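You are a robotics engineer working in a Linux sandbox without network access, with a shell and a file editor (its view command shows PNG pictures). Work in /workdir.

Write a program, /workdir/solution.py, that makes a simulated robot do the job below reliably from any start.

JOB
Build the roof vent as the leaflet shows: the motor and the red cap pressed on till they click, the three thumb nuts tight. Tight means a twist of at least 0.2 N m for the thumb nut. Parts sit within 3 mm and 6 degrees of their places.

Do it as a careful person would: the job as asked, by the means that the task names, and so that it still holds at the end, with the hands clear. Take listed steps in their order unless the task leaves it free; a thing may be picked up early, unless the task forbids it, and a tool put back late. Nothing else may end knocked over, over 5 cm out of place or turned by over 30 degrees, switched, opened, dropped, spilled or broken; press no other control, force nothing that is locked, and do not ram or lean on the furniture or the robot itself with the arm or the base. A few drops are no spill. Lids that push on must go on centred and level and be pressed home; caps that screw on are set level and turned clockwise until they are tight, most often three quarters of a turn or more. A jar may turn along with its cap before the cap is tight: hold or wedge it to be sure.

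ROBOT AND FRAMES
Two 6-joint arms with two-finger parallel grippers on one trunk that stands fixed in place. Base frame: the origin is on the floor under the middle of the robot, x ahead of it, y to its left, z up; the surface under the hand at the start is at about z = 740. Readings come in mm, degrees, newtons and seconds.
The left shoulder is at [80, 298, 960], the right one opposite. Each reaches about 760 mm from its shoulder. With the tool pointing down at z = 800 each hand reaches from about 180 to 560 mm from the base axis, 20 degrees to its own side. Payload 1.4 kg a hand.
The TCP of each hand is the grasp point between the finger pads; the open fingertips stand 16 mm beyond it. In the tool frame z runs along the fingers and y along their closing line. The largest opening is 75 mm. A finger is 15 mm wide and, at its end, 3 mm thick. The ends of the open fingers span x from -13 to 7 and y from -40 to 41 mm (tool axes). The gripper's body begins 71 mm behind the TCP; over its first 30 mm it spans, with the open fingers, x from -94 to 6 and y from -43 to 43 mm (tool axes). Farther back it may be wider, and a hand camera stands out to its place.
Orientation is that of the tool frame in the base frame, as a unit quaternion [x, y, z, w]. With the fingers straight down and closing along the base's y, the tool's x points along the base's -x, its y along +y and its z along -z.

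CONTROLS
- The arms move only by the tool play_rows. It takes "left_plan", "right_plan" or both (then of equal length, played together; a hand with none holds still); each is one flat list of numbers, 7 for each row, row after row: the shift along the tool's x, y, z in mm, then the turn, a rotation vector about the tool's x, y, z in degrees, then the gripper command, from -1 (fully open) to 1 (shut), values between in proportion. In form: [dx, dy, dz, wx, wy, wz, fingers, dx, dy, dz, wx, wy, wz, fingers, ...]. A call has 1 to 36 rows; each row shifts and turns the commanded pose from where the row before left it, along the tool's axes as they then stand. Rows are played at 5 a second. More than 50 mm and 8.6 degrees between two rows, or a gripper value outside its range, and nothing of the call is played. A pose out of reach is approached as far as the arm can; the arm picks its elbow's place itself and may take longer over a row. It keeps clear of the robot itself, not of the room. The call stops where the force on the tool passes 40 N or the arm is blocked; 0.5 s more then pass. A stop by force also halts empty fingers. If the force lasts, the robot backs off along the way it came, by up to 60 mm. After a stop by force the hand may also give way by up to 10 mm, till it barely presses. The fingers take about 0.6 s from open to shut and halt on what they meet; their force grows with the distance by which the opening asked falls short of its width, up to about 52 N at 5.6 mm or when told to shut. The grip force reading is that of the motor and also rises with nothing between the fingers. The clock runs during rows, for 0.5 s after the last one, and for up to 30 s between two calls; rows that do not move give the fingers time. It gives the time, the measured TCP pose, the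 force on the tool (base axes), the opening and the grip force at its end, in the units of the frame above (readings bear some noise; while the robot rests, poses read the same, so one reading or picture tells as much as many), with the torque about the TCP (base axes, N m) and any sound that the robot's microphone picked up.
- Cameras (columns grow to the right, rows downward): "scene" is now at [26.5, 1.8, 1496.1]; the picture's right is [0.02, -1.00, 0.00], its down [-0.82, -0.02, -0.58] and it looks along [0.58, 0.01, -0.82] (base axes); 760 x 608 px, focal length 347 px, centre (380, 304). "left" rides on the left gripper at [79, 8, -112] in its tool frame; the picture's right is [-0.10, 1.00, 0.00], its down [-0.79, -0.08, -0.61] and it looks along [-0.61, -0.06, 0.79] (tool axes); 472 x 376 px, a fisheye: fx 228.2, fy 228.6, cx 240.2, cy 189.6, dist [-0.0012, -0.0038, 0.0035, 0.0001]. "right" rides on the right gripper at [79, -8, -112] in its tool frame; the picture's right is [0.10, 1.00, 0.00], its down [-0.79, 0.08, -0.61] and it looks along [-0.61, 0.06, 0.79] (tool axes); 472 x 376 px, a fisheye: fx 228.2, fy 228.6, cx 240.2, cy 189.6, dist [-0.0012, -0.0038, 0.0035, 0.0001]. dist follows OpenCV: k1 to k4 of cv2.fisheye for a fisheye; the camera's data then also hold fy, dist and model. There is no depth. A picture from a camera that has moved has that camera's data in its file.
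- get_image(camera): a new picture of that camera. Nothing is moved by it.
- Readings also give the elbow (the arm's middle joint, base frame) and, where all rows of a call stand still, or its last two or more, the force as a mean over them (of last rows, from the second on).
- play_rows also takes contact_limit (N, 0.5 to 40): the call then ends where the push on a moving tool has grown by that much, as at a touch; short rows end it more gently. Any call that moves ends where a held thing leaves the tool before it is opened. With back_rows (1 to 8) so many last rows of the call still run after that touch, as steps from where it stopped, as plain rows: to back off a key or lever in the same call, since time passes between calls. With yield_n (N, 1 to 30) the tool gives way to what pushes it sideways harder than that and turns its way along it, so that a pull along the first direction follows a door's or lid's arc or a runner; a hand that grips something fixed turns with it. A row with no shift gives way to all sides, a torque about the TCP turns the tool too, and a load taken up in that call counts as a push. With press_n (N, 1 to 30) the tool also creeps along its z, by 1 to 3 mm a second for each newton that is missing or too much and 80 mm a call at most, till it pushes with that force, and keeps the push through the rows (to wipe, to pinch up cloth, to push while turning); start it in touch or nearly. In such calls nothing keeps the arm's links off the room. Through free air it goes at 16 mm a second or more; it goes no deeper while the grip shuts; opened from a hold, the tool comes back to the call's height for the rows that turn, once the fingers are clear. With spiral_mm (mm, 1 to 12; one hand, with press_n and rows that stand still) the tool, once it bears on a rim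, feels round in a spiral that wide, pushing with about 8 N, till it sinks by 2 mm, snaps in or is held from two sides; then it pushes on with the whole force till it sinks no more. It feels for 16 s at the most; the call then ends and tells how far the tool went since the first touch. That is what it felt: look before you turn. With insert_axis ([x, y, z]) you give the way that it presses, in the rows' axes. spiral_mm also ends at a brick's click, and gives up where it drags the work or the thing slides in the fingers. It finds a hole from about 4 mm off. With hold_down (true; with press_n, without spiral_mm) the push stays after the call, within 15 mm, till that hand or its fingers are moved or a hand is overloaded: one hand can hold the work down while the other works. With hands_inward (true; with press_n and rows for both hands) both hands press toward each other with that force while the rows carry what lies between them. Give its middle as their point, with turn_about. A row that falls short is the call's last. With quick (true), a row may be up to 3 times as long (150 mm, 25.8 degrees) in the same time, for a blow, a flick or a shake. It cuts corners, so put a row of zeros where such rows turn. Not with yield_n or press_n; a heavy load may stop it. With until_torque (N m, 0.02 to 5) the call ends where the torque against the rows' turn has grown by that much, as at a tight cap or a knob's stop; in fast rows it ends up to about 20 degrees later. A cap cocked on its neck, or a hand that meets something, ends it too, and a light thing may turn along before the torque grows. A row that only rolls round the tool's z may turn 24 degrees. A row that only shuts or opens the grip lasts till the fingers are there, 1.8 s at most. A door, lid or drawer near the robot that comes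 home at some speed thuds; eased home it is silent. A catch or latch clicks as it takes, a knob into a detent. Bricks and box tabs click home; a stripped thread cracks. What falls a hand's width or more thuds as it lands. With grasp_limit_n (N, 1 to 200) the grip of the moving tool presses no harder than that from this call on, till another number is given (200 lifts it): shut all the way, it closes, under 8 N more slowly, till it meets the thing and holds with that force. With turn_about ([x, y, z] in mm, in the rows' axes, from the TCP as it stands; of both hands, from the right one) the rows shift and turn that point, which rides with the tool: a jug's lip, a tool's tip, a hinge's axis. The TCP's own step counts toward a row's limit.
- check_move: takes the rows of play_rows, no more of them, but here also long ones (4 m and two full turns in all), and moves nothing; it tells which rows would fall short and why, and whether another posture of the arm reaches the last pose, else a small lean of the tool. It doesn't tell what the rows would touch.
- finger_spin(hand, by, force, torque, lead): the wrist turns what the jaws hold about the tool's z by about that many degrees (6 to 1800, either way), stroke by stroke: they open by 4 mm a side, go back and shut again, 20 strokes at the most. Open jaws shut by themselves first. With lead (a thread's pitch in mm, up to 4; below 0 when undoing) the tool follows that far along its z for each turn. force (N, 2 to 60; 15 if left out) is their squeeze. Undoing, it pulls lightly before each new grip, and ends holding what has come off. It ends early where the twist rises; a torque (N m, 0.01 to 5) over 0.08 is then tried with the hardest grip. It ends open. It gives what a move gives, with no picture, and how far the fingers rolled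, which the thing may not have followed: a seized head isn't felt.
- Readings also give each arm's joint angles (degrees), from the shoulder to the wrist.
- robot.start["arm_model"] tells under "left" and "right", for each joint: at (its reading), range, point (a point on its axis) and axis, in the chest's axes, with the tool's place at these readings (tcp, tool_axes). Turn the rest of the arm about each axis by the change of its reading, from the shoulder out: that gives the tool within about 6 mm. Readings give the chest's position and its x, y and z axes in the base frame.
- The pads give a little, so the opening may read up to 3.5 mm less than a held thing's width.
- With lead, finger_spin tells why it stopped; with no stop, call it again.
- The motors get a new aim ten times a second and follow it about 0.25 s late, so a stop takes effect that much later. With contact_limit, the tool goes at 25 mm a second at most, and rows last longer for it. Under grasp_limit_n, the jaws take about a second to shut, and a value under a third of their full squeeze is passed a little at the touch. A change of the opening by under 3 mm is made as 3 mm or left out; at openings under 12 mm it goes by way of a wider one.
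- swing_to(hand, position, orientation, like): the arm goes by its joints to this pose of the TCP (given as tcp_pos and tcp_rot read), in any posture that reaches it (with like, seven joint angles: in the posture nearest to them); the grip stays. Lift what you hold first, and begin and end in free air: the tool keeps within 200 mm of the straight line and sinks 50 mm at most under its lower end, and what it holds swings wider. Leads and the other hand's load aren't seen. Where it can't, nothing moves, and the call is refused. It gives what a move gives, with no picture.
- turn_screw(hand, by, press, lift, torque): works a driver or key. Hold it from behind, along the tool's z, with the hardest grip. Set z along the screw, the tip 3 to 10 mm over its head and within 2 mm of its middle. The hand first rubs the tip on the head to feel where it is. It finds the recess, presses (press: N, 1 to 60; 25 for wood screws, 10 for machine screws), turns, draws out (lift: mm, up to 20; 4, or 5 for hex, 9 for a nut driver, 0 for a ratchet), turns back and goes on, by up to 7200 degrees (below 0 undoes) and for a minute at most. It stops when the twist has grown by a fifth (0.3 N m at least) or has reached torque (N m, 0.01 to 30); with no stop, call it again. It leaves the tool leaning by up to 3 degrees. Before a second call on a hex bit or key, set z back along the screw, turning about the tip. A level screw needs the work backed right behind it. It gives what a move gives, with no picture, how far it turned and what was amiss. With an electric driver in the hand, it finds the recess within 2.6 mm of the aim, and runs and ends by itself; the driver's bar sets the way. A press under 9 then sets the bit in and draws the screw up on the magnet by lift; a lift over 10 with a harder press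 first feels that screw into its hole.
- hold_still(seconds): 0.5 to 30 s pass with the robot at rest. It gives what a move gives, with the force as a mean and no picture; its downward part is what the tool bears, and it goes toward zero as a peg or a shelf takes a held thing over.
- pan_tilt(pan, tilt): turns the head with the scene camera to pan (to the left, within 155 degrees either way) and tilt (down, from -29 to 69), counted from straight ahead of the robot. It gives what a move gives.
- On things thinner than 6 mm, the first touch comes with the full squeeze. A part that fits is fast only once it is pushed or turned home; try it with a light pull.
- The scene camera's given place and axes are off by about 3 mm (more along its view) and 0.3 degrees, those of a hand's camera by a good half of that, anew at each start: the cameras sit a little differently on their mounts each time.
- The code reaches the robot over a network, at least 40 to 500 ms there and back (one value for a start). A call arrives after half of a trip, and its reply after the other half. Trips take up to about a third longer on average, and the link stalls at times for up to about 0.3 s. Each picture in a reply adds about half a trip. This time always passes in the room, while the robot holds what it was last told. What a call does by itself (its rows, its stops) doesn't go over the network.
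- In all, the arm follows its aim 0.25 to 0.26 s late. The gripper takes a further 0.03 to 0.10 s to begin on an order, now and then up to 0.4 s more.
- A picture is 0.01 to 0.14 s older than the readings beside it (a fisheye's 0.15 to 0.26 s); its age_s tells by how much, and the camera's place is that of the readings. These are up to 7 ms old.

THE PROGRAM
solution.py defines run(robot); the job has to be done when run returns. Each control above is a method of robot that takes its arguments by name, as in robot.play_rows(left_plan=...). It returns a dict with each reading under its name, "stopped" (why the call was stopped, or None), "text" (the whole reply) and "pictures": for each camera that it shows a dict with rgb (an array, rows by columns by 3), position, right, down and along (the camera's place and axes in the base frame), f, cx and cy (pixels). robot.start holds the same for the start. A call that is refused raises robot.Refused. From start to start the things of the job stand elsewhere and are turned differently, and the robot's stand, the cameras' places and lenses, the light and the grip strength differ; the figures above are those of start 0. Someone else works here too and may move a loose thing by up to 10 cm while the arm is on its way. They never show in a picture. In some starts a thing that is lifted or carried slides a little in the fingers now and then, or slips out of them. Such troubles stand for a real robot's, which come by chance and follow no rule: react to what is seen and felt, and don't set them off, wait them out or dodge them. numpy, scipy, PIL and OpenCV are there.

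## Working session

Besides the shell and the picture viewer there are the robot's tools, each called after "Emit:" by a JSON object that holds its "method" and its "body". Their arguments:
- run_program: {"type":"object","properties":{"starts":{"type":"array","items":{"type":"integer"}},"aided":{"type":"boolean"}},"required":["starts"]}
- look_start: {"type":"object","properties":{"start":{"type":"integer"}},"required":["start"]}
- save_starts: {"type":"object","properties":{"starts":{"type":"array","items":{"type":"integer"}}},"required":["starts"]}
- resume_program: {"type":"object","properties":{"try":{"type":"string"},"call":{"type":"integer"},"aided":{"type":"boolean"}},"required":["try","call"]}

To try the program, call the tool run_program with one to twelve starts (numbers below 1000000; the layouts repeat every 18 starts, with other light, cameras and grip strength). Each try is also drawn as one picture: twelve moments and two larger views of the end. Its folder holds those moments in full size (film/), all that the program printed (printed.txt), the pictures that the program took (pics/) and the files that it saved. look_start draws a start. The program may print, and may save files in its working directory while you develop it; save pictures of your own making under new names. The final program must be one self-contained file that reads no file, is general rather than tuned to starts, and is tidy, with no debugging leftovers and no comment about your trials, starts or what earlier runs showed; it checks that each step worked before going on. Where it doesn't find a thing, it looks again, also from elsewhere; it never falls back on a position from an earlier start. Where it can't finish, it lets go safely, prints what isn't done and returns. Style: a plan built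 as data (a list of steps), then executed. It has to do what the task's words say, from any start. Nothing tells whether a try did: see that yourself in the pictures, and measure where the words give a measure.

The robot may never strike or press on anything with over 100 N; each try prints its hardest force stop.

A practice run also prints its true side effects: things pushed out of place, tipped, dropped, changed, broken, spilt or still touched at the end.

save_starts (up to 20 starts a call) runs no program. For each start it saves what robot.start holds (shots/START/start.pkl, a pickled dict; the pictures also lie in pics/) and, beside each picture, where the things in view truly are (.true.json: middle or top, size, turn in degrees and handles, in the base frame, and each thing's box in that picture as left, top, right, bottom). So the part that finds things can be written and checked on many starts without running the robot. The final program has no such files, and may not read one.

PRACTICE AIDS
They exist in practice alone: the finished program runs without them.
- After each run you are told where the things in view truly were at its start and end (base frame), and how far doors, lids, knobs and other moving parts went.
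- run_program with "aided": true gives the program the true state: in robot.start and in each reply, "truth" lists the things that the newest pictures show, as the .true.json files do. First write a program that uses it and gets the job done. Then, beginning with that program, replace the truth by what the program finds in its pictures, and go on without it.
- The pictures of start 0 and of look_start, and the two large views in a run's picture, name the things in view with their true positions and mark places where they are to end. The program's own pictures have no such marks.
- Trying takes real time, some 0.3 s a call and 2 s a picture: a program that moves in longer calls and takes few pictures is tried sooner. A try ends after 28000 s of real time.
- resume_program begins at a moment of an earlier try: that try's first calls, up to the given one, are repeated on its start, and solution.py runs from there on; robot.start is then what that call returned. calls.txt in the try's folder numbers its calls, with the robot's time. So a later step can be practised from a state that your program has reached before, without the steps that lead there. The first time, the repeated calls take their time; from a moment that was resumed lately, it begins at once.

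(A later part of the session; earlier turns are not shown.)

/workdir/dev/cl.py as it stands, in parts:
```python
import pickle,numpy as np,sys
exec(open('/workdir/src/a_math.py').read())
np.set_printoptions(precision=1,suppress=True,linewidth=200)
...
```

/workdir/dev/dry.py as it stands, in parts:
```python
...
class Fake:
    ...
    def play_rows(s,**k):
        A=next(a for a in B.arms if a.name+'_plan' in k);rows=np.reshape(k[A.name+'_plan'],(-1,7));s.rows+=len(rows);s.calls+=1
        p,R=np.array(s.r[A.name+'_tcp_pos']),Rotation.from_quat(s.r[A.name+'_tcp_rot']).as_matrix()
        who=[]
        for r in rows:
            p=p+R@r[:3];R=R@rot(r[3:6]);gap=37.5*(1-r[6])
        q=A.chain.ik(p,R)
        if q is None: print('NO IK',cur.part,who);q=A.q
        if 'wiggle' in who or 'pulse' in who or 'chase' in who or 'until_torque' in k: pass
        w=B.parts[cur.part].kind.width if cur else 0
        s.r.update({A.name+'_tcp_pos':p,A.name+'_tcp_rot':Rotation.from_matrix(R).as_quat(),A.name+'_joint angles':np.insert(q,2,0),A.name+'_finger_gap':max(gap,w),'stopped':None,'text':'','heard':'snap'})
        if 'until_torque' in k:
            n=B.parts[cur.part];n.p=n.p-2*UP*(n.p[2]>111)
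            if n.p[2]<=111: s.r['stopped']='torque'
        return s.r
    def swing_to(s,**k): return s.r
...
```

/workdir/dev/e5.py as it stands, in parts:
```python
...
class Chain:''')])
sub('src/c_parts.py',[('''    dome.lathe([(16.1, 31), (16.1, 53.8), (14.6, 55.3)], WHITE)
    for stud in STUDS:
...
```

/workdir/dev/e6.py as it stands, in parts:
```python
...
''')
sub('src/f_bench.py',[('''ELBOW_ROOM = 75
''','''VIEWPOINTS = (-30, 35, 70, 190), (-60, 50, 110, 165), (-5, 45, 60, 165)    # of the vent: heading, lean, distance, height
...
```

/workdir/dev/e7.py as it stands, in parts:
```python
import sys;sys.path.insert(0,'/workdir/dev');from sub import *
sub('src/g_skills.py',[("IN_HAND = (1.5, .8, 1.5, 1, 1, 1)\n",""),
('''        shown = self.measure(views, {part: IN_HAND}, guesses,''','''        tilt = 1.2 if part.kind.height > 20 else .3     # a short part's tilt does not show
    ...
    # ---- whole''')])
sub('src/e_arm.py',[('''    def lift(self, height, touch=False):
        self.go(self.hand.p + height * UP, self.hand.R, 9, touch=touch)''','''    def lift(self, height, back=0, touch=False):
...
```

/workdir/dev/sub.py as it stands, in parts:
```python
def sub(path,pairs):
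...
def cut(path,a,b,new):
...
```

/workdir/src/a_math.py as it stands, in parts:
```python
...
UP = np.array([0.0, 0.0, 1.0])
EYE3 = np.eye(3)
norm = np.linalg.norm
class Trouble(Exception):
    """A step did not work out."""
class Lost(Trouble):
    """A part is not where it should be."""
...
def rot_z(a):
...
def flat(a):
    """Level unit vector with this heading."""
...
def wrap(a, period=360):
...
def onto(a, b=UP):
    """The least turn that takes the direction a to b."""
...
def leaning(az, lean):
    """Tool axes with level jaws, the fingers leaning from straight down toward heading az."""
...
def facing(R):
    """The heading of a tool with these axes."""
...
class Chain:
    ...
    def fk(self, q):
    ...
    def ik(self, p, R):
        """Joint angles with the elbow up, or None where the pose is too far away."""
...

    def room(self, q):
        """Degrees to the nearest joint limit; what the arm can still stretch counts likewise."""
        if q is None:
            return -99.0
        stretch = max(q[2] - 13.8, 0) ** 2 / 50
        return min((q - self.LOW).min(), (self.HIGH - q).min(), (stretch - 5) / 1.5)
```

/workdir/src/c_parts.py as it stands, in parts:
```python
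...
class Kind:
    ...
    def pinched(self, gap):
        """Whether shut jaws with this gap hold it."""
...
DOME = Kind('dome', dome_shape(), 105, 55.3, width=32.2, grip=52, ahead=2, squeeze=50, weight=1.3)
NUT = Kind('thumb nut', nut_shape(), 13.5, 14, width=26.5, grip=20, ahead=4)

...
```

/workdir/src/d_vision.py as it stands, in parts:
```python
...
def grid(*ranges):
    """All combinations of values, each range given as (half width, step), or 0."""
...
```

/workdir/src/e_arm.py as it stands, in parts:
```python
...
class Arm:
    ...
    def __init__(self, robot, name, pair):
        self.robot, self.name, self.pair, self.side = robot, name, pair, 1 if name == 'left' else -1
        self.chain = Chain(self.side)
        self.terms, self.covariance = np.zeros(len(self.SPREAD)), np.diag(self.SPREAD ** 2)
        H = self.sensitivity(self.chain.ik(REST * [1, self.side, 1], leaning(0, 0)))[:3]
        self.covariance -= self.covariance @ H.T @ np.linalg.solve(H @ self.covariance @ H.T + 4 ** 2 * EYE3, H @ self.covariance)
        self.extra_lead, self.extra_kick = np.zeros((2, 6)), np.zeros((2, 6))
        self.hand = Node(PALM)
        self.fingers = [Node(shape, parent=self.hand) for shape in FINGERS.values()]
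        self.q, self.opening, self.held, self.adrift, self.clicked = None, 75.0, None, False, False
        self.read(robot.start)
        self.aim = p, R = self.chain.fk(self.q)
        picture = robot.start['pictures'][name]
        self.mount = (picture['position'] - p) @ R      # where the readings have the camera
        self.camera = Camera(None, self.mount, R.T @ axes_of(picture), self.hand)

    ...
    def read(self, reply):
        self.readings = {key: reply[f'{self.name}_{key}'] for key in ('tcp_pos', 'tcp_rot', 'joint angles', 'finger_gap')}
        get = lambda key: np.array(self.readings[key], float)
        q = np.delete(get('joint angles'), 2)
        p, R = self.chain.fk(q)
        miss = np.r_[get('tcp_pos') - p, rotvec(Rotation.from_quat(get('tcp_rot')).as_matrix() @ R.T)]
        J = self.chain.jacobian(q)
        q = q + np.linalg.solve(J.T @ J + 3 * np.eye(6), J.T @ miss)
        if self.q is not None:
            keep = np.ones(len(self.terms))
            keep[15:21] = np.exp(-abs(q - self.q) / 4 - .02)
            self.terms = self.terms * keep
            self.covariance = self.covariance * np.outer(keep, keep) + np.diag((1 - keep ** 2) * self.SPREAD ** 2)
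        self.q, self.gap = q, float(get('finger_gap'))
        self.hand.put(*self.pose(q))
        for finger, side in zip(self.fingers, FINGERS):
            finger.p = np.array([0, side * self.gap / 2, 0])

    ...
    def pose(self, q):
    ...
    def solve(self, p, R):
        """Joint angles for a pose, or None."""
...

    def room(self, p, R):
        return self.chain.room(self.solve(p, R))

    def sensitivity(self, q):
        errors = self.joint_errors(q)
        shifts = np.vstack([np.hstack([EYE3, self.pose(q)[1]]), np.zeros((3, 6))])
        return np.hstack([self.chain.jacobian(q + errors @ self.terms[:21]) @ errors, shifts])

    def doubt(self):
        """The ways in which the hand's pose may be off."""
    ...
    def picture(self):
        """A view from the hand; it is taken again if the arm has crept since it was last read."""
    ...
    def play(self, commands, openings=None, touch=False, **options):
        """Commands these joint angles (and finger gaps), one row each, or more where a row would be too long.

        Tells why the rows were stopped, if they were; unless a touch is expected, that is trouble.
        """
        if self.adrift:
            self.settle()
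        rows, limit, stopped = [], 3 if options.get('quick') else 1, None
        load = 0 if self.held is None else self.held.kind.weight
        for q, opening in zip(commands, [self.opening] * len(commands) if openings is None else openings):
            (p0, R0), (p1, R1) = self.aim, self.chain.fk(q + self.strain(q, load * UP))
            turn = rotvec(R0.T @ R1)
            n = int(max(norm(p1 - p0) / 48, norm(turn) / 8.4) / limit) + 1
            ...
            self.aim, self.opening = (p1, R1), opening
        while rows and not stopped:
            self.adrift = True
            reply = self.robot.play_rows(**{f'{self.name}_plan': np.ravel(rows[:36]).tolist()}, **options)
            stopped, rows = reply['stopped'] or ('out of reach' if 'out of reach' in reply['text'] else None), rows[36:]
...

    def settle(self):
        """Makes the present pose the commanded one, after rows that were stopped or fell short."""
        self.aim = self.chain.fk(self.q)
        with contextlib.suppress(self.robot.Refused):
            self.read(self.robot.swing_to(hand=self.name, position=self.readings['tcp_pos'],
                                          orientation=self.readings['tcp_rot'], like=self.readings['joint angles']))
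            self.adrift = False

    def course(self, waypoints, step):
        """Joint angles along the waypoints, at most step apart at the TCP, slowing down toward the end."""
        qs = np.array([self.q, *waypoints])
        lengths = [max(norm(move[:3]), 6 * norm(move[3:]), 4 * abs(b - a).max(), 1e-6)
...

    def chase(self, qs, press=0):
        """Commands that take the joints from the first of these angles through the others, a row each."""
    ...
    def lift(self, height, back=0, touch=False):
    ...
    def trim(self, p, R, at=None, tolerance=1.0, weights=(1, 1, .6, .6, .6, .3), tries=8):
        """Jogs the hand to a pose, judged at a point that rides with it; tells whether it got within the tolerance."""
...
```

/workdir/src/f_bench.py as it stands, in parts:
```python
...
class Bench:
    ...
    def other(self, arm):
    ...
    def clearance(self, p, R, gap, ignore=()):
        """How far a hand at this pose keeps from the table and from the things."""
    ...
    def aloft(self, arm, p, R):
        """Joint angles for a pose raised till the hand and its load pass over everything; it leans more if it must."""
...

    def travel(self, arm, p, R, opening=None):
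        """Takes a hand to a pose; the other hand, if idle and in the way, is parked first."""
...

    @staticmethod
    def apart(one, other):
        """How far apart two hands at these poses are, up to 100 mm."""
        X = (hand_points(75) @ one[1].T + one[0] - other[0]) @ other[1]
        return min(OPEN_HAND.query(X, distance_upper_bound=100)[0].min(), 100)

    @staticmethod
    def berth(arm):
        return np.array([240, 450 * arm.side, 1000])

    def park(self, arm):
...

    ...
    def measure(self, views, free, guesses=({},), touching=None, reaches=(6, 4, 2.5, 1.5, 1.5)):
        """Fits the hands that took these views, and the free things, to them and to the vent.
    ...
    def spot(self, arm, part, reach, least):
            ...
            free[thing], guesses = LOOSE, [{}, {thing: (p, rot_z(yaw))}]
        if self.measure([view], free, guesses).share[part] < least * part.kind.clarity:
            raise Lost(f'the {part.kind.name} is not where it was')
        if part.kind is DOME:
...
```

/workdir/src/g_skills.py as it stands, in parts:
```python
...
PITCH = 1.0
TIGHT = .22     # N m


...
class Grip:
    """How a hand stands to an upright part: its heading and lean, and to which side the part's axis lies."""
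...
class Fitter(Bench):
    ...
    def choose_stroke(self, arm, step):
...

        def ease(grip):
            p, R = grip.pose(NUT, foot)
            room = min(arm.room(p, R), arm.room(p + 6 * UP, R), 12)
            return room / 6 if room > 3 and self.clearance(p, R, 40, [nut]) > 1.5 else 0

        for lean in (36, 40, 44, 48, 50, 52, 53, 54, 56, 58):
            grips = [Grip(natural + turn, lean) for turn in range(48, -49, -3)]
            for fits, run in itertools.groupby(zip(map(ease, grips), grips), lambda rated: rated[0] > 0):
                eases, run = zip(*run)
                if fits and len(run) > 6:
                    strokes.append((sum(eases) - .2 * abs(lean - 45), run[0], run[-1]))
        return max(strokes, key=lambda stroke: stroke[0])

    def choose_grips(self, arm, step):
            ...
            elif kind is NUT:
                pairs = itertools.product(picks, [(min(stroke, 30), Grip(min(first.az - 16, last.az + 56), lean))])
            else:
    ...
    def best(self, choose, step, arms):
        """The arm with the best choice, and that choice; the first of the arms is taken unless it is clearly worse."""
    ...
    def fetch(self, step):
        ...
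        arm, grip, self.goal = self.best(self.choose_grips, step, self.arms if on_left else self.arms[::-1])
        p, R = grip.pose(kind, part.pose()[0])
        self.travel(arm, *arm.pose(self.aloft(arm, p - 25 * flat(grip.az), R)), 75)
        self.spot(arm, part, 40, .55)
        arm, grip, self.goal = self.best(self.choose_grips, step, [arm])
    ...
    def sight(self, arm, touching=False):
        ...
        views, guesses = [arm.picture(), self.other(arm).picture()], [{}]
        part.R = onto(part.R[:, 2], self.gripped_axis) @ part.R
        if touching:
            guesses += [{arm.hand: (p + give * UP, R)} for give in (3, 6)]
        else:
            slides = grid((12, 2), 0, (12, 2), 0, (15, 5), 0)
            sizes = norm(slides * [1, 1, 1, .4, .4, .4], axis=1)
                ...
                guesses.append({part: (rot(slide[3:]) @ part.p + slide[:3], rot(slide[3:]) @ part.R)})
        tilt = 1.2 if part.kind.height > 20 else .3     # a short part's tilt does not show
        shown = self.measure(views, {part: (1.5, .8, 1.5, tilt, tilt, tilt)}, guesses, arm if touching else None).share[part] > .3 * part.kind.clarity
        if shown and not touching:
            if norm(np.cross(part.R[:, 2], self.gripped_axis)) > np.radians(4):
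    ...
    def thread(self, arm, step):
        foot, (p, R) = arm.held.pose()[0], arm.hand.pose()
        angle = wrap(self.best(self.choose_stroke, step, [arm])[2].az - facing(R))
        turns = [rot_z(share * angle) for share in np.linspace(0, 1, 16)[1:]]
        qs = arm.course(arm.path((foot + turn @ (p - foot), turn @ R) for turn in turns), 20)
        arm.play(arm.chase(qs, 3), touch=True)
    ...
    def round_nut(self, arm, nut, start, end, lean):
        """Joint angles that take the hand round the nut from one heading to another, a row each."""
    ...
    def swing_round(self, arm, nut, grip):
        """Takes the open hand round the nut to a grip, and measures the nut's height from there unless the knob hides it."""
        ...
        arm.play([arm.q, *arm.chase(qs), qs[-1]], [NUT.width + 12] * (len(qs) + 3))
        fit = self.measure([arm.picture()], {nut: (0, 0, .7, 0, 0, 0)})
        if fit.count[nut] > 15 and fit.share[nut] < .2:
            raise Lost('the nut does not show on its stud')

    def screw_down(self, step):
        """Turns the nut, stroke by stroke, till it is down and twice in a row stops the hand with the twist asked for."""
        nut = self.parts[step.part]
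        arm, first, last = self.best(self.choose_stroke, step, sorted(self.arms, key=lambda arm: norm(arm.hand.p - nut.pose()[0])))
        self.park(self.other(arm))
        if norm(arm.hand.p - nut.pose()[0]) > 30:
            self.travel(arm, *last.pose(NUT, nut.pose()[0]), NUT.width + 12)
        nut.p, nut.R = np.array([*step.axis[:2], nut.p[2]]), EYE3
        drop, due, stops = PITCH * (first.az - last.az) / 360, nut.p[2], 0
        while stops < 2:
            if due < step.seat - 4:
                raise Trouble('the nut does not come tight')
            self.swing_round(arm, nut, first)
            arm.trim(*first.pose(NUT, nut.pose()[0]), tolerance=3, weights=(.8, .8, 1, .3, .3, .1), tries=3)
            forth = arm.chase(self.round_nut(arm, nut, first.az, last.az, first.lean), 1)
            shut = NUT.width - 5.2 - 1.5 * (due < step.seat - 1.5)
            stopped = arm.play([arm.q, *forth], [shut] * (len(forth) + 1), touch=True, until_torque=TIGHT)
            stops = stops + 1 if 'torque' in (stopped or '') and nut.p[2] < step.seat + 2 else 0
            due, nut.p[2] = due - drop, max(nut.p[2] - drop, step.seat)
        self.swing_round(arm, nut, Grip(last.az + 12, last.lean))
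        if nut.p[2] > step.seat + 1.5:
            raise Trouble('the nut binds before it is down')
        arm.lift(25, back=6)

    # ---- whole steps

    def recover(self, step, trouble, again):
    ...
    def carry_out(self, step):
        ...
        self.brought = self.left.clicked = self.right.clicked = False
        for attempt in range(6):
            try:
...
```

```bash
cd /workdir; cp -r src dev/src028; cat > /tmp/ed.py <<'E'
exec(open('/workdir/dev/sub.py').read())
sub('src/a_math.py',[('''    def room(self, q):
        """Degrees to the nearest joint limit; what the arm can still stretch counts likewise."""
        if q is None:
            return -99.0
        stretch = max(q[2] - 13.8, 0) ** 2 / 50
        return min((q - self.LOW).min(), (self.HIGH - q).min(), (stretch - 5) / 1.5)
''','''    @staticmethod
    def spare(q):
        """How much farther the arm could stretch."""
        return -99.0 if q is None else max(q[2] - 13.8, 0) ** 2 / 50

    def room(self, q):
        """Degrees to the nearest joint limit; what the arm can still stretch counts likewise."""
        return -99.0 if q is None else min((q - self.LOW).min(), (self.HIGH - q).min(), (self.spare(q) - 5) / 1.5)
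''')])
sub('src/c_parts.py',[("width=26.5, grip=20, ahead=4)","width=26.5, grip=20, ahead=7, clarity=.8)")])
sub('src/e_arm.py',[
("""        self.q, self.opening, self.held, self.adrift, self.clicked = None, 75.0, None, False, False
""","""        self.q, self.opening, self.held, self.clicked = None, 75.0, None, False
        self.adrift, self.calls = False, 0      # whether rows were cut short, and how many calls there were, since it settled
"""),
("""        self.readings = {key: reply[f'{self.name}_{key}'] for key in ('tcp_pos', 'tcp_rot', 'joint angles', 'finger_gap')}
        get = lambda key: np.array(self.readings[key], float)
""","""        get = lambda key: np.array(reply[f'{self.name}_{key}'], float)
"""),
("""        self.q, self.gap = q, float(get('finger_gap'))
""","""        self.q, self.gap, self.twist = q, float(get('finger_gap')), get('torque')[2]
"""),
("""        if self.adrift:
            self.settle()
""","""        if self.adrift or (self.calls > 12 and not touch):
            self.settle()
"""),
("""            self.adrift = True
            reply""","""            self.adrift, self.calls = True, self.calls + 1
            reply"""),
("""    def room(self, p, R):
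        return self.chain.room(self.solve(p, R))
""","""    def room(self, p, R):
        return self.chain.room(self.solve(p, R))

    def spare(self, p, R):
        \"\"\"How much farther the arm could stretch from a pose, by its readings and in truth.\"\"\"
        return min(self.chain.spare(self.solve(p, R)), self.chain.spare(self.chain.ik(p, R)) + 10)
"""),
])
cut('src/e_arm.py','    def settle(self):','    def course(','''    def settle(self):
        """Makes the present pose the commanded one, which rows that were cut short, or many rows, leave in doubt."""
        p, R = self.chain.fk(self.q)
        if self.adrift:
            self.aim = p, R
        with contextlib.suppress(self.robot.Refused):
            self.read(self.robot.swing_to(hand=self.name, position=p.tolist(), orientation=Rotation.from_matrix(R).as_quat().tolist(),
                                          like=np.insert(self.q, 2, 0).tolist()))
            self.aim, self.adrift, self.calls = (p, R), False, 0

''')
sub('src/f_bench.py',[("""        if self.measure([view], free, guesses).share[part] < least * part.kind.clarity:
""","""        fit = self.measure([view], free, guesses)
        witness = part if fit.count[part] >= 8 else thing
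        if fit.share[witness] < least * witness.kind.clarity:
""")])
sub('src/g_skills.py',[
("TIGHT = .22     # N m\n","TIGHT, FIRM = .22, .4   # N m\n"),
("""        def ease(grip):
            p, R = grip.pose(NUT, foot)
            room = min(arm.room(p, R), arm.room(p + 6 * UP, R), 12)
            return room / 6 if room > 3 and self.clearance(p, R, 40, [nut]) > 1.5 else 0

        for lean in (36, 40, 44, 48, 50, 52, 53, 54, 56, 58):
            grips = [Grip(natural + turn, lean) for turn in range(48, -49, -3)]
            for fits, run in itertools.groupby(zip(map(ease, grips), grips), lambda rated: rated[0] > 0):
                eases, run = zip(*run)
                if fits and len(run) > 6:
                    strokes.append((sum(eases) - .2 * abs(lean - 45), run[0], run[-1]))
        return max(strokes, key=lambda stroke: stroke[0])
""","""        def ease(grip, spare):
            p, R = grip.pose(NUT, foot)
            room = min(arm.room(p, R), arm.room(p + 6 * UP, R), 12)
            return room / 6 if room > 3 and arm.spare(p + 6 * UP, R) > spare and self.clearance(p, R, 40, [nut]) > 1.5 else 0

        for spare, penalty in ((14, 0), (-99, 10)):     # a fully stretched arm is hard to steer
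            for lean in (36, 40, 44, 48, 50, 52, 53, 54, 56, 58):
                grips = [Grip(natural + turn, lean) for turn in range(48, -49, -3)]
                for fits, run in itertools.groupby([(ease(grip, spare), grip) for grip in grips], lambda rated: rated[0] > 0):
                    eases, run = zip(*run)
                    if fits and len(run) > 6:
                        strokes.append((sum(eases) - .2 * abs(lean - 45) - penalty, run[0], run[-1]))
            if len(strokes) > 1:
                break
        return max(strokes, key=lambda stroke: stroke[0])
"""),
("Grip(min(first.az - 16, last.az + 56), lean)","Grip(min(first.az - 6, (first.az + last.az) / 2 + 12), lean)"),
("""        p, R = grip.pose(kind, part.pose()[0])
        self.travel(arm, *arm.pose(self.aloft(arm, p - 25 * flat(grip.az), R)), 75)
""","""        p = grip.pose(kind, part.pose()[0])[0] - 25 * flat(grip.az)
        self.travel(arm, *arm.pose(self.aloft(arm, p, leaning(grip.az, min(grip.lean, 35)))), 75)
"""),
("""        part.R = onto(part.R[:, 2], self.gripped_axis) @ part.R
        if touching:""","""        part.R, tall = onto(part.R[:, 2], self.gripped_axis) @ part.R, part.kind.height > 20    # a short part's tilt does not show
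        if touching:"""),
("slides = grid((12, 2), 0, (12, 2), 0, (15, 5), 0)","slides = grid((12, 2), 0, (12, 2), 0, (15 * tall, 5), 0)"),
("""        tilt = 1.2 if part.kind.height > 20 else .3     # a short part's tilt does not show
        shown = self.measure(views, {part: (1.5, .8, 1.5, tilt, tilt, tilt)}, guesses, arm if touching else None).share[part] > .3 * part.kind.clarity
""","""        fit = self.measure(views, {part: (1.5, .8, 1.5, *[1.2 if tall else .3] * 3)}, guesses, arm if touching else None)
        shown = fit.share[part] > .3 * part.kind.clarity
"""),
("""        foot, (p, R) = arm.held.pose()[0], arm.hand.pose()
        angle = wrap(self.best(self.choose_stroke, step, [arm])[2].az - facing(R))
        turns = [rot_z(share * angle) for share in np.linspace(0, 1, 16)[1:]]
""","""        \"\"\"Gives the nut the first bit of a turn, so that it stays on its stud.\"\"\"
        foot, (p, R) = arm.held.pose()[0], arm.hand.pose()
        angle = np.clip(wrap(self.best(self.choose_stroke, step, [arm])[2].az - facing(R)), -25, -12)
        turns = [rot_z(share * angle) for share in np.linspace(0, 1, 9)[1:]]
"""),
("""        fit = self.measure([arm.picture()], {nut: (0, 0, .7, 0, 0, 0)})
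        if fit.count[nut] > 15 and fit.share[nut] < .2:
            raise Lost('the nut does not show on its stud')
""","""        self.measure([arm.picture()], {nut: (0, 0, .7, 0, 0, 0)})

    def stroke(self, arm, nut, first, last, hard, torque):
        \"\"\"Turns the nut from one grip to another; tells whether the jaws kept it, and whether it held against the twist.\"\"\"
        self.swing_round(arm, nut, first)
        arm.trim(*first.pose(NUT, nut.pose()[0]), tolerance=3, weights=(.8, .8, 1, .3, .3, .1), tries=3)
        forth = [arm.q, *arm.chase(self.round_nut(arm, nut, first.az, last.az, first.lean), 1)]
        stopped = arm.play(forth, [NUT.width - (6.7 if hard else 5.2)] * len(forth), touch=True, until_torque=torque)
        kept = NUT.pinched(arm.gap)
        return kept, kept and ('torque' in (stopped or '') or arm.twist > TIGHT)
"""),
("for attempt in range(6):","for attempt in range(8):"),
])
cut('src/g_skills.py','    def screw_down(','    # ---- whole steps','''    def screw_down(self, step):
        """Turns the nut, stroke by stroke, till it is down and has held against the twist time after time."""
        nut = self.parts[step.part]
        arm, first, last = self.best(self.choose_stroke, step, sorted(self.arms, key=lambda arm: norm(arm.hand.p - nut.pose()[0])))
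        self.park(self.other(arm))
        if norm(arm.hand.p - nut.pose()[0]) > 35:
            self.travel(arm, *last.pose(NUT, nut.pose()[0]), NUT.width + 12)
        nut.p, nut.R = np.array([*step.axis[:2], nut.p[2]]), EYE3
        drop, due, signs, misses = PITCH * (first.az - last.az) / 360, nut.p[2], 0, 0
        while signs < 4:
            if due < step.seat - 4:
                raise Trouble('the nut does not come tight')
            kept, held = self.stroke(arm, nut, first, last, signs > 0 or due < step.seat - 1, TIGHT if signs < 2 else FIRM)
            due, misses = due - drop, 0 if kept else misses + 1
            if misses > 3:
                raise Lost('the jaws do not find the nut on its stud')
            if held:
                signs += nut.p[2] < step.seat + 2.5
            elif kept:
                signs, nut.p[2] = max(signs - .5, 0), max(nut.p[2] - drop, step.seat)
        self.swing_round(arm, nut, Grip(last.az + 12, last.lean))
        if nut.p[2] > step.seat + 2.5:
            raise Trouble('the nut binds before it is down')
        arm.lift(25, back=6)

''')
E
python /tmp/ed.py; grep -n "readings\[" src/*.py dev/*.py | head; sed -i "s/s.r\['stopped'\]='torque'/s.r['stopped']='torque'/" dev/dry.py; dev/mk.sh dev/full.py; cat dev/lib.py | head -20; (time python dev/dry.py 0 6 13) 2>&1 | cut -c1-700; SH=-28,0 python dev/dry.py 6 | cut -c1-700
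```

```text
dev/probe.py:15:            A.read(robot.swing_to(hand=A.name,position=p.tolist(),orientation=Rotation.from_matrix(R).as_quat().tolist(),like=A.readings['joint angles']))
import sys,glob,time;sys.path.insert(0,'/workdir/dev')
from util import *
for f in sorted(glob.glob('/workdir/src/*.py')): exec(compile(open(f).read(),f,'exec'))
np.set_printoptions(precision=2,suppress=True,linewidth=170)
exec(open('/workdir/dev/draw.py').read())
0 rows 2120 sleeve 0 slide=-0.9; sleeve 0 release=-1.0; sleeve 2 slide=1.5; sleeve 2 release=-0.7; nut 2 screw_down=2.4; mor:l40/6>-41(36) whl:l40/-46>-29(36) cap:l55/5>-29(31) scn:l49/9>-41(37) sl0:l61/-1>-26(13) sl1:l40/4>-61(33) sl2:l49/0>-37(16) doe:r46/19>22(38) sn0:l53[-2,-50](30) nu0:l53/-16>-14(33) sn1:l48[22,-73](65) nu1:l48/-9>-13(33) sn2:l50[10,-85](65) nu2:l50/-2>-25(33)
no truth parts board
6 rows 2097 sleeve 0 slide=-0.9; sleeve 0 release=-1.0; sleeve 2 slide=1.5; sleeve 2 release=-0.7; nut 2 screw_down=2.4; mor:l40/4>-41(36) whl:l43/-20>-29(37) cap:l55/3>-29(31) scn:l46/18>-29(38) sl0:l61/-4>-26(13) sl1:l40/2>-61(33) sl2:l49/-3>-37(16) doe:r46/2>25(38) sn0:l53[-2,-50](30) nu0:l53/-19>-14(33) sn1:l48[22,-73](65) nu1:l48/-11>-13(33) sn2:l50[10,-85](65) nu2:l50/-4>-25(33)
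13 rows 2212 sleeve 2 slide=1.4; sleeve 2 release=-0.9; nut 2 screw_down=2.1; mor:l34/38>-21(36) whl:l37/0>-21(38) cap:l55/7>-21(31) scn:l55/27>-33(36) sl0:l49/-19>-18(20) sl1:l40/-11>-63(31) sl2:l37/-4>-41(16) doe:r58/47>25(34) sn0:l53[26,-63](58) nu0:l53/19>-6(31) sn1:l48[32,-63](65) nu1:l48/-31>-3(32) sn2:l50[18,-77](65) nu2:l50/0>-17(33)

real	3m2.428s
user	4m27.064s
sys	0m0.563s
no truth parts board
6 rows 2113 wheel fetch=1.0; sleeve 0 slide=-1.0; sleeve 0 release=-1.0; sleeve 2 slide=1.6; sleeve 2 release=-0.7; nut 0 park hand=43; nut 0 screw_down=2.2; mor:l49/4>-5(32) whl:l46/-20>-29(35) cap:l55/3>-29(31) scn:l52/18>-29(37) sl0:l64/-4>-26(9) sl1:l43/2>-61(31) sl2:l52/-3>-37(15) doe:r46/2>25(38) sn0:r53[50,2](30) nu0:r53/52>38(33) sn1:l48[22,-73](65) nu1:l48/-11>-13(33) sn2:l54[10,-79](59) nu2:l54/-4>-22(33)
```

Emit:
{"method": "run_program", "body": {"starts": [127,135,136,137,138,139,140,141,142,143,150,153], "aided": true}}

```text
start 127: the program ran to its end; ended at 1604 s after 732 calls; force stops 0; side effects: none; picture: runs/029_start127/film.png
truly, at the start (base frame, mm): fan wheel middle [665.0, 217.0, 752.0], turned -97.0 degrees; fly screen middle [687.0, 395.0, 764.0], turned -65.0 degrees; vent dome middle [583.0, -308.0, 768.0], turned -98.0 degrees; spacer sleeve middle [525.0, 264.0, 777.0], turned -93.0 degrees; spacer sleeve middle [523.0, 214.0, 777.0], turned -93.0 degrees; spacer sleeve middle [520.0, 164.0, 777.0], turned -93.0 degrees; fan motor middle [524.0, 316.0, 786.0], turned -93.0 degrees; shaft cap middle [468.0, 319.0, 761.0], turned -93.0 degrees; thumb nut middle [469.0, 267.0, 759.0], turned -93.0 degrees; thumb nut middle [467.0, 217.0, 759.0], turned -93.0 degrees; thumb nut middle [465.0, 167.0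, 759.0], turned -93.0 degrees; parts board middle [496.0, 240.0, 752.0], turned -93.0 degrees
truly, at the end (base frame, mm): fly screen middle [581.0, -1.0, 820.0], turned -116.0 degrees; vent dome middle [579.0, 0.0, 854.0], turned -90.0 degrees; spacer sleeve middle [540.0, -66.0, 821.0], turned -117.0 degrees; thumb nut middle [541.0, -67.0, 857.0], turned -154.0 degrees; thumb nut middle [540.0, 67.0, 857.0], turned -132.0 degrees; thumb nut middle [656.0, 0.0, 857.0], turned -118.0 degrees; parts board middle [494.0, 241.0, 752.0], turned -93.0 degrees
The roof vent is built.

start 135: the program ran to its end; ended at 1558 s after 673 calls; force stops 0; side effects: none; picture: runs/029_start135/film.png
truly, at the start (base frame, mm): fan wheel middle [615.0, 181.0, 752.0], turned -80.0 degrees; fly screen middle [641.0, 380.0, 764.0], turned -76.0 degrees; vent dome middle [454.0, -272.0, 768.0], turned -104.0 degrees; spacer sleeve middle [456.0, 311.0, 777.0], turned -80.0 degrees; spacer sleeve middle [465.0, 262.0, 777.0], turned -80.0 degrees; spacer sleeve middle [474.0, 212.0, 777.0], turned -80.0 degrees; fan motor middle [443.0, 361.0, 786.0], turned -80.0 degrees; shaft cap middle [388.0, 352.0, 761.0], turned -80.0 degrees; thumb nut middle [401.0, 301.0, 759.0], turned -80.0 degrees; thumb nut middle [410.0, 252.0, 759.0], turned -80.0 degrees; thumb nut middle [419.0, 203.0, 759.0], turned -80.0 degrees; parts board middle [433.0, 281.0, 752.0], turned -80.0 degrees
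truly, at the end (base frame, mm): fly screen middle [580.0, 1.0, 820.0], turned -108.0 degrees; vent dome middle [578.0, -1.0, 854.0], turned -90.0 degrees; spacer sleeve middle [540.0, -66.0, 821.0], turned -126.0 degrees; thumb nut middle [541.0, -67.0, 857.0], turned -137.0 degrees; thumb nut middle [540.0, 67.0, 857.0], turned -126.0 degrees; thumb nut middle [656.0, 0.0, 857.0], turned -112.0 degrees; parts board middle [431.0, 282.0, 752.0], turned -80.0 degrees
The roof vent is built.

start 136: the program ran to its end; ended at 1846 s after 741 calls; force stops 0; side effects: none; picture: runs/029_start136/film.png
truly, at the start (base frame, mm): fan wheel middle [728.0, 182.0, 752.0], turned -97.0 degrees; fly screen middle [751.0, 363.0, 764.0], turned -102.0 degrees; vent dome middle [588.0, -280.0, 768.0], turned -109.0 degrees; spacer sleeve middle [486.0, 291.0, 777.0], turned -111.0 degrees; spacer sleeve middle [468.0, 245.0, 777.0], turned -111.0 degrees; spacer sleeve middle [450.0, 198.0, 777.0], turned -111.0 degrees; fan motor middle [501.0, 341.0, 786.0], turned -111.0 degrees; shaft cap middle [449.0, 361.0, 761.0], turned -111.0 degrees; thumb nut middle [434.0, 311.0, 759.0], turned -111.0 degrees; thumb nut middle [416.0, 265.0, 759.0], turned -111.0 degrees; thumb nut middle [398.0, 218.0, 759.0], turned -111.0 degrees; parts board middle [451.0, 278.0, 752.0], turned -111.0 degrees
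truly, at the end (base frame, mm): fly screen middle [580.0, 0.0, 820.0], turned -162.0 degrees; vent dome middle [580.0, 0.0, 854.0], turned -90.0 degrees; spacer sleeve middle [540.0, -67.0, 821.0], turned -159.0 degrees; thumb nut middle [540.0, -67.0, 857.0], turned -168.0 degrees; thumb nut middle [540.0, 67.0, 857.0], turned -157.0 degrees; thumb nut middle [656.0, 0.0, 857.0], turned -141.0 degrees; parts board middle [449.0, 278.0, 752.0], turned -111.0 degrees
The roof vent is built.

start 137: the program ran to its end; ended at 1853 s after 671 calls; force stops 0; side effects: none; picture: runs/029_start137/film.png
truly, at the start (base frame, mm): fan wheel middle [641.0, 197.0, 752.0], turned -88.0 degrees; fly screen middle [728.0, 356.0, 764.0], turned -77.0 degrees; vent dome middle [555.0, -262.0, 768.0], turned -63.0 degrees; spacer sleeve middle [460.0, 270.0, 777.0], turned -111.0 degrees; spacer sleeve middle [442.0, 223.0, 777.0], turned -111.0 degrees; spacer sleeve middle [424.0, 177.0, 777.0], turned -111.0 degrees; fan motor middle [475.0, 320.0, 786.0], turned -111.0 degrees; shaft cap middle [423.0, 340.0, 761.0], turned -111.0 degrees; thumb nut middle [408.0, 290.0, 759.0], turned -111.0 degrees; thumb nut middle [390.0, 244.0, 759.0], turned -111.0 degrees; thumb nut middle [372.0, 197.0, 759.0], turned -111.0 degrees; parts board middle [425.0, 257.0, 752.0], turned -111.0 degrees
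truly, at the end (base frame, mm): fly screen middle [579.0, 1.0, 820.0], turned -135.0 degrees; vent dome middle [579.0, -1.0, 854.0], turned -90.0 degrees; spacer sleeve middle [540.0, -67.0, 821.0], turned -150.0 degrees; thumb nut middle [540.0, -67.0, 857.0], turned -164.0 degrees; thumb nut middle [541.0, 67.0, 857.0], turned -148.0 degrees; thumb nut middle [656.0, 0.0, 857.0], turned -115.0 degrees; parts board middle [424.0, 257.0, 752.0], turned -111.0 degrees
The roof vent is built.

start 138: the program ran to its end; ended at 1655 s after 720 calls; force stops 0; side effects: none; picture: runs/029_start138/film.png
truly, at the start (base frame, mm): fan wheel middle [552.0, 223.0, 752.0], turned -102.0 degrees; fly screen middle [785.0, 353.0, 764.0], turned -78.0 degrees; vent dome middle [549.0, -275.0, 768.0], turned -60.0 degrees; spacer sleeve middle [425.0, 289.0, 777.0], turned -79.0 degrees; spacer sleeve middle [435.0, 240.0, 777.0], turned -79.0 degrees; spacer sleeve middle [445.0, 190.0, 777.0], turned -79.0 degrees; fan motor middle [411.0, 339.0, 786.0], turned -79.0 degrees; shaft cap middle [356.0, 328.0, 761.0], turned -79.0 degrees; thumb nut middle [370.0, 278.0, 759.0], turned -79.0 degrees; thumb nut middle [380.0, 229.0, 759.0], turned -79.0 degrees; thumb nut middle [390.0, 180.0, 759.0], turned -79.0 degrees; parts board middle [402.0, 259.0, 752.0], turned -79.0 degrees
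truly, at the end (base frame, mm): fly screen middle [580.0, 1.0, 820.0], turned -153.0 degrees; vent dome middle [578.0, 0.0, 854.0], turned -90.0 degrees; spacer sleeve middle [540.0, -67.0, 821.0], turned -112.0 degrees; thumb nut middle [540.0, -67.0, 857.0], turned -117.0 degrees; thumb nut middle [540.0, 67.0, 857.0], turned -128.0 degrees; thumb nut middle [656.0, 0.0, 857.0], turned -108.0 degrees; parts board middle [402.0, 259.0, 752.0], turned -79.0 degrees
The roof vent is built.

start 139: the program ran to its end; ended at 1810 s after 779 calls; force stops 0; side effects: none; picture: runs/029_start139/film.png
truly, at the start (base frame, mm): fan wheel middle [620.0, 295.0, 752.0], turned -83.0 degrees; fly screen middle [707.0, 477.0, 764.0], turned -94.0 degrees; vent dome middle [538.0, -199.0, 768.0], turned -68.0 degrees; spacer sleeve middle [436.0, 270.0, 777.0], turned -125.0 degrees; spacer sleeve middle [407.0, 229.0, 777.0], turned -125.0 degrees; spacer sleeve middle [378.0, 188.0, 777.0], turned -125.0 degrees; fan motor middle [462.0, 315.0, 786.0], turned -125.0 degrees; shaft cap middle [416.0, 347.0, 761.0], turned -125.0 degrees; thumb nut middle [390.0, 302.0, 759.0], turned -125.0 degrees; thumb nut middle [361.0, 261.0, 759.0], turned -125.0 degrees; thumb nut middle [332.0, 220.0, 759.0], turned -125.0 degrees; parts board middle [398.0, 265.0, 752.0], turned -125.0 degrees
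truly, at the end (base frame, mm): fly screen middle [580.0, 101.0, 820.0], turned -153.0 degrees; vent dome middle [579.0, 100.0, 854.0], turned -91.0 degrees; spacer sleeve middle [541.0, 33.0, 821.0], turned -158.0 degrees; thumb nut middle [540.0, 33.0, 857.0], turned 171.0 degrees; thumb nut middle [540.0, 167.0, 857.0], turned -163.0 degrees; thumb nut middle [656.0, 100.0, 857.0], turned -107.0 degrees; parts board middle [397.0, 265.0, 752.0], turned -125.0 degrees
nut 0: the left arm was stopped (out of reach); trying again
nut 0: the left arm was stopped (out of reach); trying again
nut 0: the thumb nut does not go in; trying again
The roof vent is built.

start 140: the program ran to its end; ended at 1600 s after 733 calls; force stops 0; side effects: none; picture: runs/029_start140/film.png
truly, at the start (base frame, mm): fan wheel middle [650.0, 228.0, 752.0], turned -102.0 degrees; fly screen middle [686.0, 380.0, 764.0], turned -96.0 degrees; vent dome middle [566.0, -233.0, 768.0], turned -54.0 degrees; spacer sleeve middle [535.0, 301.0, 777.0], turned -98.0 degrees; spacer sleeve middle [529.0, 252.0, 777.0], turned -98.0 degrees; spacer sleeve middle [522.0, 202.0, 777.0], turned -98.0 degrees; fan motor middle [538.0, 353.0, 786.0], turned -98.0 degrees; shaft cap middle [482.0, 361.0, 761.0], turned -98.0 degrees; thumb nut middle [480.0, 309.0, 759.0], turned -98.0 degrees; thumb nut middle [473.0, 259.0, 759.0], turned -98.0 degrees; thumb nut middle [466.0, 210.0, 759.0], turned -98.0 degrees
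truly, at the end (base frame, mm): fly screen middle [580.0, 1.0, 820.0], turned -155.0 degrees; vent dome middle [579.0, 0.0, 854.0], turned -90.0 degrees; spacer sleeve middle [540.0, -67.0, 821.0], turned -136.0 degrees; thumb nut middle [540.0, -67.0, 857.0], turned -166.0 degrees; thumb nut middle [540.0, 67.0, 857.0], turned -146.0 degrees; thumb nut middle [656.0, 0.0, 857.0], turned -121.0 degrees; parts board middle [501.0, 281.0, 752.0], turned -98.0 degrees
nut 0: the thumb nut slipped out of the fingers; trying again
The roof vent is built.

start 141: the program ran to its end; ended at 2185 s after 878 calls; force stops 0; side effects: none; picture: runs/029_start141/film.png
truly, at the start (base frame, mm): fan wheel middle [640.0, 209.0, 752.0], turned -101.0 degrees; fly screen middle [662.0, 379.0, 764.0], turned -82.0 degrees; vent dome middle [507.0, -246.0, 768.0], turned -105.0 degrees; spacer sleeve middle [480.0, 305.0, 777.0], turned -75.0 degrees; spacer sleeve middle [493.0, 256.0, 777.0], turned -75.0 degrees; spacer sleeve middle [507.0, 208.0, 777.0], turned -75.0 degrees; fan motor middle [463.0, 354.0, 786.0], turned -75.0 degrees; shaft cap middle [409.0, 339.0, 761.0], turned -75.0 degrees; thumb nut middle [426.0, 290.0, 759.0], turned -75.0 degrees; thumb nut middle [439.0, 242.0, 759.0], turned -75.0 degrees; thumb nut middle [453.0, 193.0, 759.0], turned -75.0 degrees; parts board middle [460.0, 273.0, 752.0], turned -75.0 degrees
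truly, at the end (base frame, mm): fly screen middle [580.0, 2.0, 820.0], turned -116.0 degrees; vent dome middle [579.0, 0.0, 854.0], turned -90.0 degrees; spacer sleeve middle [540.0, -66.0, 821.0], turned -95.0 degrees; spacer sleeve middle [540.0, 67.0, 821.0], turned -155.0 degrees; thumb nut middle [540.0, -67.0, 857.0], turned -140.0 degrees; thumb nut middle [540.0, 67.0, 857.0], turned -117.0 degrees; thumb nut middle [656.0, 0.0, 857.0], turned -109.0 degrees; parts board middle [459.0, 273.0, 752.0], turned -75.0 degrees
nut 2: the nut does not come tight; trying again
The roof vent is built.

start 142: the program ran to its end; ended at 1674 s after 733 calls; force stops 0; side effects: none; picture: runs/029_start142/film.png
truly, at the start (base frame, mm): fan wheel middle [678.0, 179.0, 752.0], turned -101.0 degrees; fly screen middle [740.0, 376.0, 764.0], turned -98.0 degrees; vent dome middle [516.0, -309.0, 768.0], turned -84.0 degrees; spacer sleeve middle [493.0, 217.0, 777.0], turned -121.0 degrees; spacer sleeve middle [467.0, 174.0, 777.0], turned -121.0 degrees; spacer sleeve middle [441.0, 131.0, 777.0], turned -121.0 degrees; fan motor middle [516.0, 264.0, 786.0], turned -121.0 degrees; shaft cap middle [468.0, 293.0, 761.0], turned -121.0 degrees; thumb nut middle [445.0, 246.0, 759.0], turned -121.0 degrees; thumb nut middle [419.0, 203.0, 759.0], turned -121.0 degrees; thumb nut middle [393.0, 160.0, 759.0], turned -121.0 degrees; parts board middle [456.0, 210.0, 752.0], turned -121.0 degrees
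truly, at the end (base frame, mm): fly screen middle [580.0, 1.0, 820.0], turned -145.0 degrees; vent dome middle [580.0, 1.0, 854.0], turned -90.0 degrees; spacer sleeve middle [540.0, -67.0, 821.0], turned -147.0 degrees; thumb nut middle [540.0, -67.0, 857.0], turned 180.0 degrees; thumb nut middle [541.0, 67.0, 857.0], turned -162.0 degrees; thumb nut middle [656.0, 0.0, 857.0], turned -160.0 degrees; parts board middle [453.0, 211.0, 752.0], turned -121.0 degrees
wheel: the fan wheel is not where it was; trying again
The roof vent is built.

start 143: the program ran to its end; ended at 1661 s after 723 calls; force stops 0; side effects: none; picture: runs/029_start143/film.png
truly, at the start (base frame, mm): fan wheel middle [673.0, 218.0, 752.0], turned -120.0 degrees; fly screen middle [705.0, 378.0, 764.0], turned -103.0 degrees; vent dome middle [526.0, -302.0, 768.0], turned -88.0 degrees; spacer sleeve middle [493.0, 305.0, 777.0], turned -76.0 degrees; spacer sleeve middle [505.0, 256.0, 777.0], turned -76.0 degrees; spacer sleeve middle [517.0, 208.0, 777.0], turned -76.0 degrees; fan motor middle [477.0, 354.0, 786.0], turned -76.0 degrees; shaft cap middle [423.0, 341.0, 761.0], turned -76.0 degrees; thumb nut middle [439.0, 291.0, 759.0], turned -76.0 degrees; thumb nut middle [451.0, 243.0, 759.0], turned -76.0 degrees; thumb nut middle [463.0, 194.0, 759.0], turned -76.0 degrees; parts board middle [472.0, 274.0, 752.0], turned -76.0 degrees
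truly, at the end (base frame, mm): fly screen middle [580.0, 2.0, 820.0], turned -162.0 degrees; vent dome middle [578.0, 0.0, 854.0], turned -90.0 degrees; spacer sleeve middle [540.0, -66.0, 821.0], turned -112.0 degrees; thumb nut middle [541.0, -66.0, 857.0], turned -138.0 degrees; thumb nut middle [540.0, 67.0, 857.0], turned -117.0 degrees; thumb nut middle [656.0, 0.0, 857.0], turned -107.0 degrees; parts board middle [469.0, 274.0, 752.0], turned -76.0 degrees
The roof vent is built.

start 150: the program ran to its end; ended at 1773 s after 889 calls; force stops 0; side effects: none; picture: runs/029_start150/film.png
truly, at the start (base frame, mm): fan wheel middle [659.0, 207.0, 752.0], turned -86.0 degrees; fly screen middle [686.0, 367.0, 764.0], turned -58.0 degrees; vent dome middle [513.0, -282.0, 768.0], turned -113.0 degrees; spacer sleeve middle [538.0, 279.0, 777.0], turned -92.0 degrees; spacer sleeve middle [536.0, 229.0, 777.0], turned -92.0 degrees; spacer sleeve middle [534.0, 179.0, 777.0], turned -92.0 degrees; fan motor middle [536.0, 331.0, 786.0], turned -92.0 degrees; shaft cap middle [480.0, 334.0, 761.0], turned -92.0 degrees; thumb nut middle [482.0, 282.0, 759.0], turned -92.0 degrees; thumb nut middle [480.0, 232.0, 759.0], turned -92.0 degrees; thumb nut middle [478.0, 182.0, 759.0], turned -92.0 degrees
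truly, at the end (base frame, mm): fly screen middle [580.0, 1.0, 820.0], turned -95.0 degrees; vent dome middle [578.0, 0.0, 854.0], turned -90.0 degrees; spacer sleeve middle [540.0, -67.0, 821.0], turned -127.0 degrees; thumb nut middle [540.0, -67.0, 857.0], turned -163.0 degrees; thumb nut middle [540.0, 67.0, 857.0], turned -143.0 degrees; thumb nut middle [656.0, 0.0, 857.0], turned -140.0 degrees; parts board middle [506.0, 254.0, 752.0], turned -93.0 degrees
wheel: the fan wheel is not where it was; trying again
The roof vent is built.

start 153: the program ran to its end; ended at 1604 s after 670 calls; force stops 0; side effects: none; picture: runs/029_start153/film.png
truly, at the start (base frame, mm): fan wheel middle [615.0, 182.0, 752.0], turned -80.0 degrees; fly screen middle [641.0, 380.0, 764.0], turned -76.0 degrees; vent dome middle [454.0, -272.0, 768.0], turned -104.0 degrees; spacer sleeve middle [456.0, 311.0, 777.0], turned -80.0 degrees; spacer sleeve middle [465.0, 262.0, 777.0], turned -80.0 degrees; spacer sleeve middle [474.0, 213.0, 777.0], turned -80.0 degrees; fan motor middle [443.0, 362.0, 786.0], turned -80.0 degrees; shaft cap middle [388.0, 352.0, 761.0], turned -80.0 degrees; thumb nut middle [401.0, 301.0, 759.0], turned -80.0 degrees; thumb nut middle [410.0, 252.0, 759.0], turned -80.0 degrees; thumb nut middle [419.0, 203.0, 759.0], turned -80.0 degrees; parts board middle [433.0, 282.0, 752.0], turned -80.0 degrees
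truly, at the end (base frame, mm): fly screen middle [580.0, 1.0, 820.0], turned -100.0 degrees; vent dome middle [579.0, 0.0, 854.0], turned -90.0 degrees; spacer sleeve middle [541.0, -67.0, 821.0], turned -122.0 degrees; thumb nut middle [541.0, -66.0, 857.0], turned -142.0 degrees; thumb nut middle [540.0, 67.0, 857.0], turned -119.0 degrees; thumb nut middle [656.0, 0.0, 857.0], turned -119.0 degrees; parts board middle [431.0, 282.0, 752.0], turned -80.0 degrees
wheel: the fan wheel is not where it was; trying again
The roof vent is built.
```

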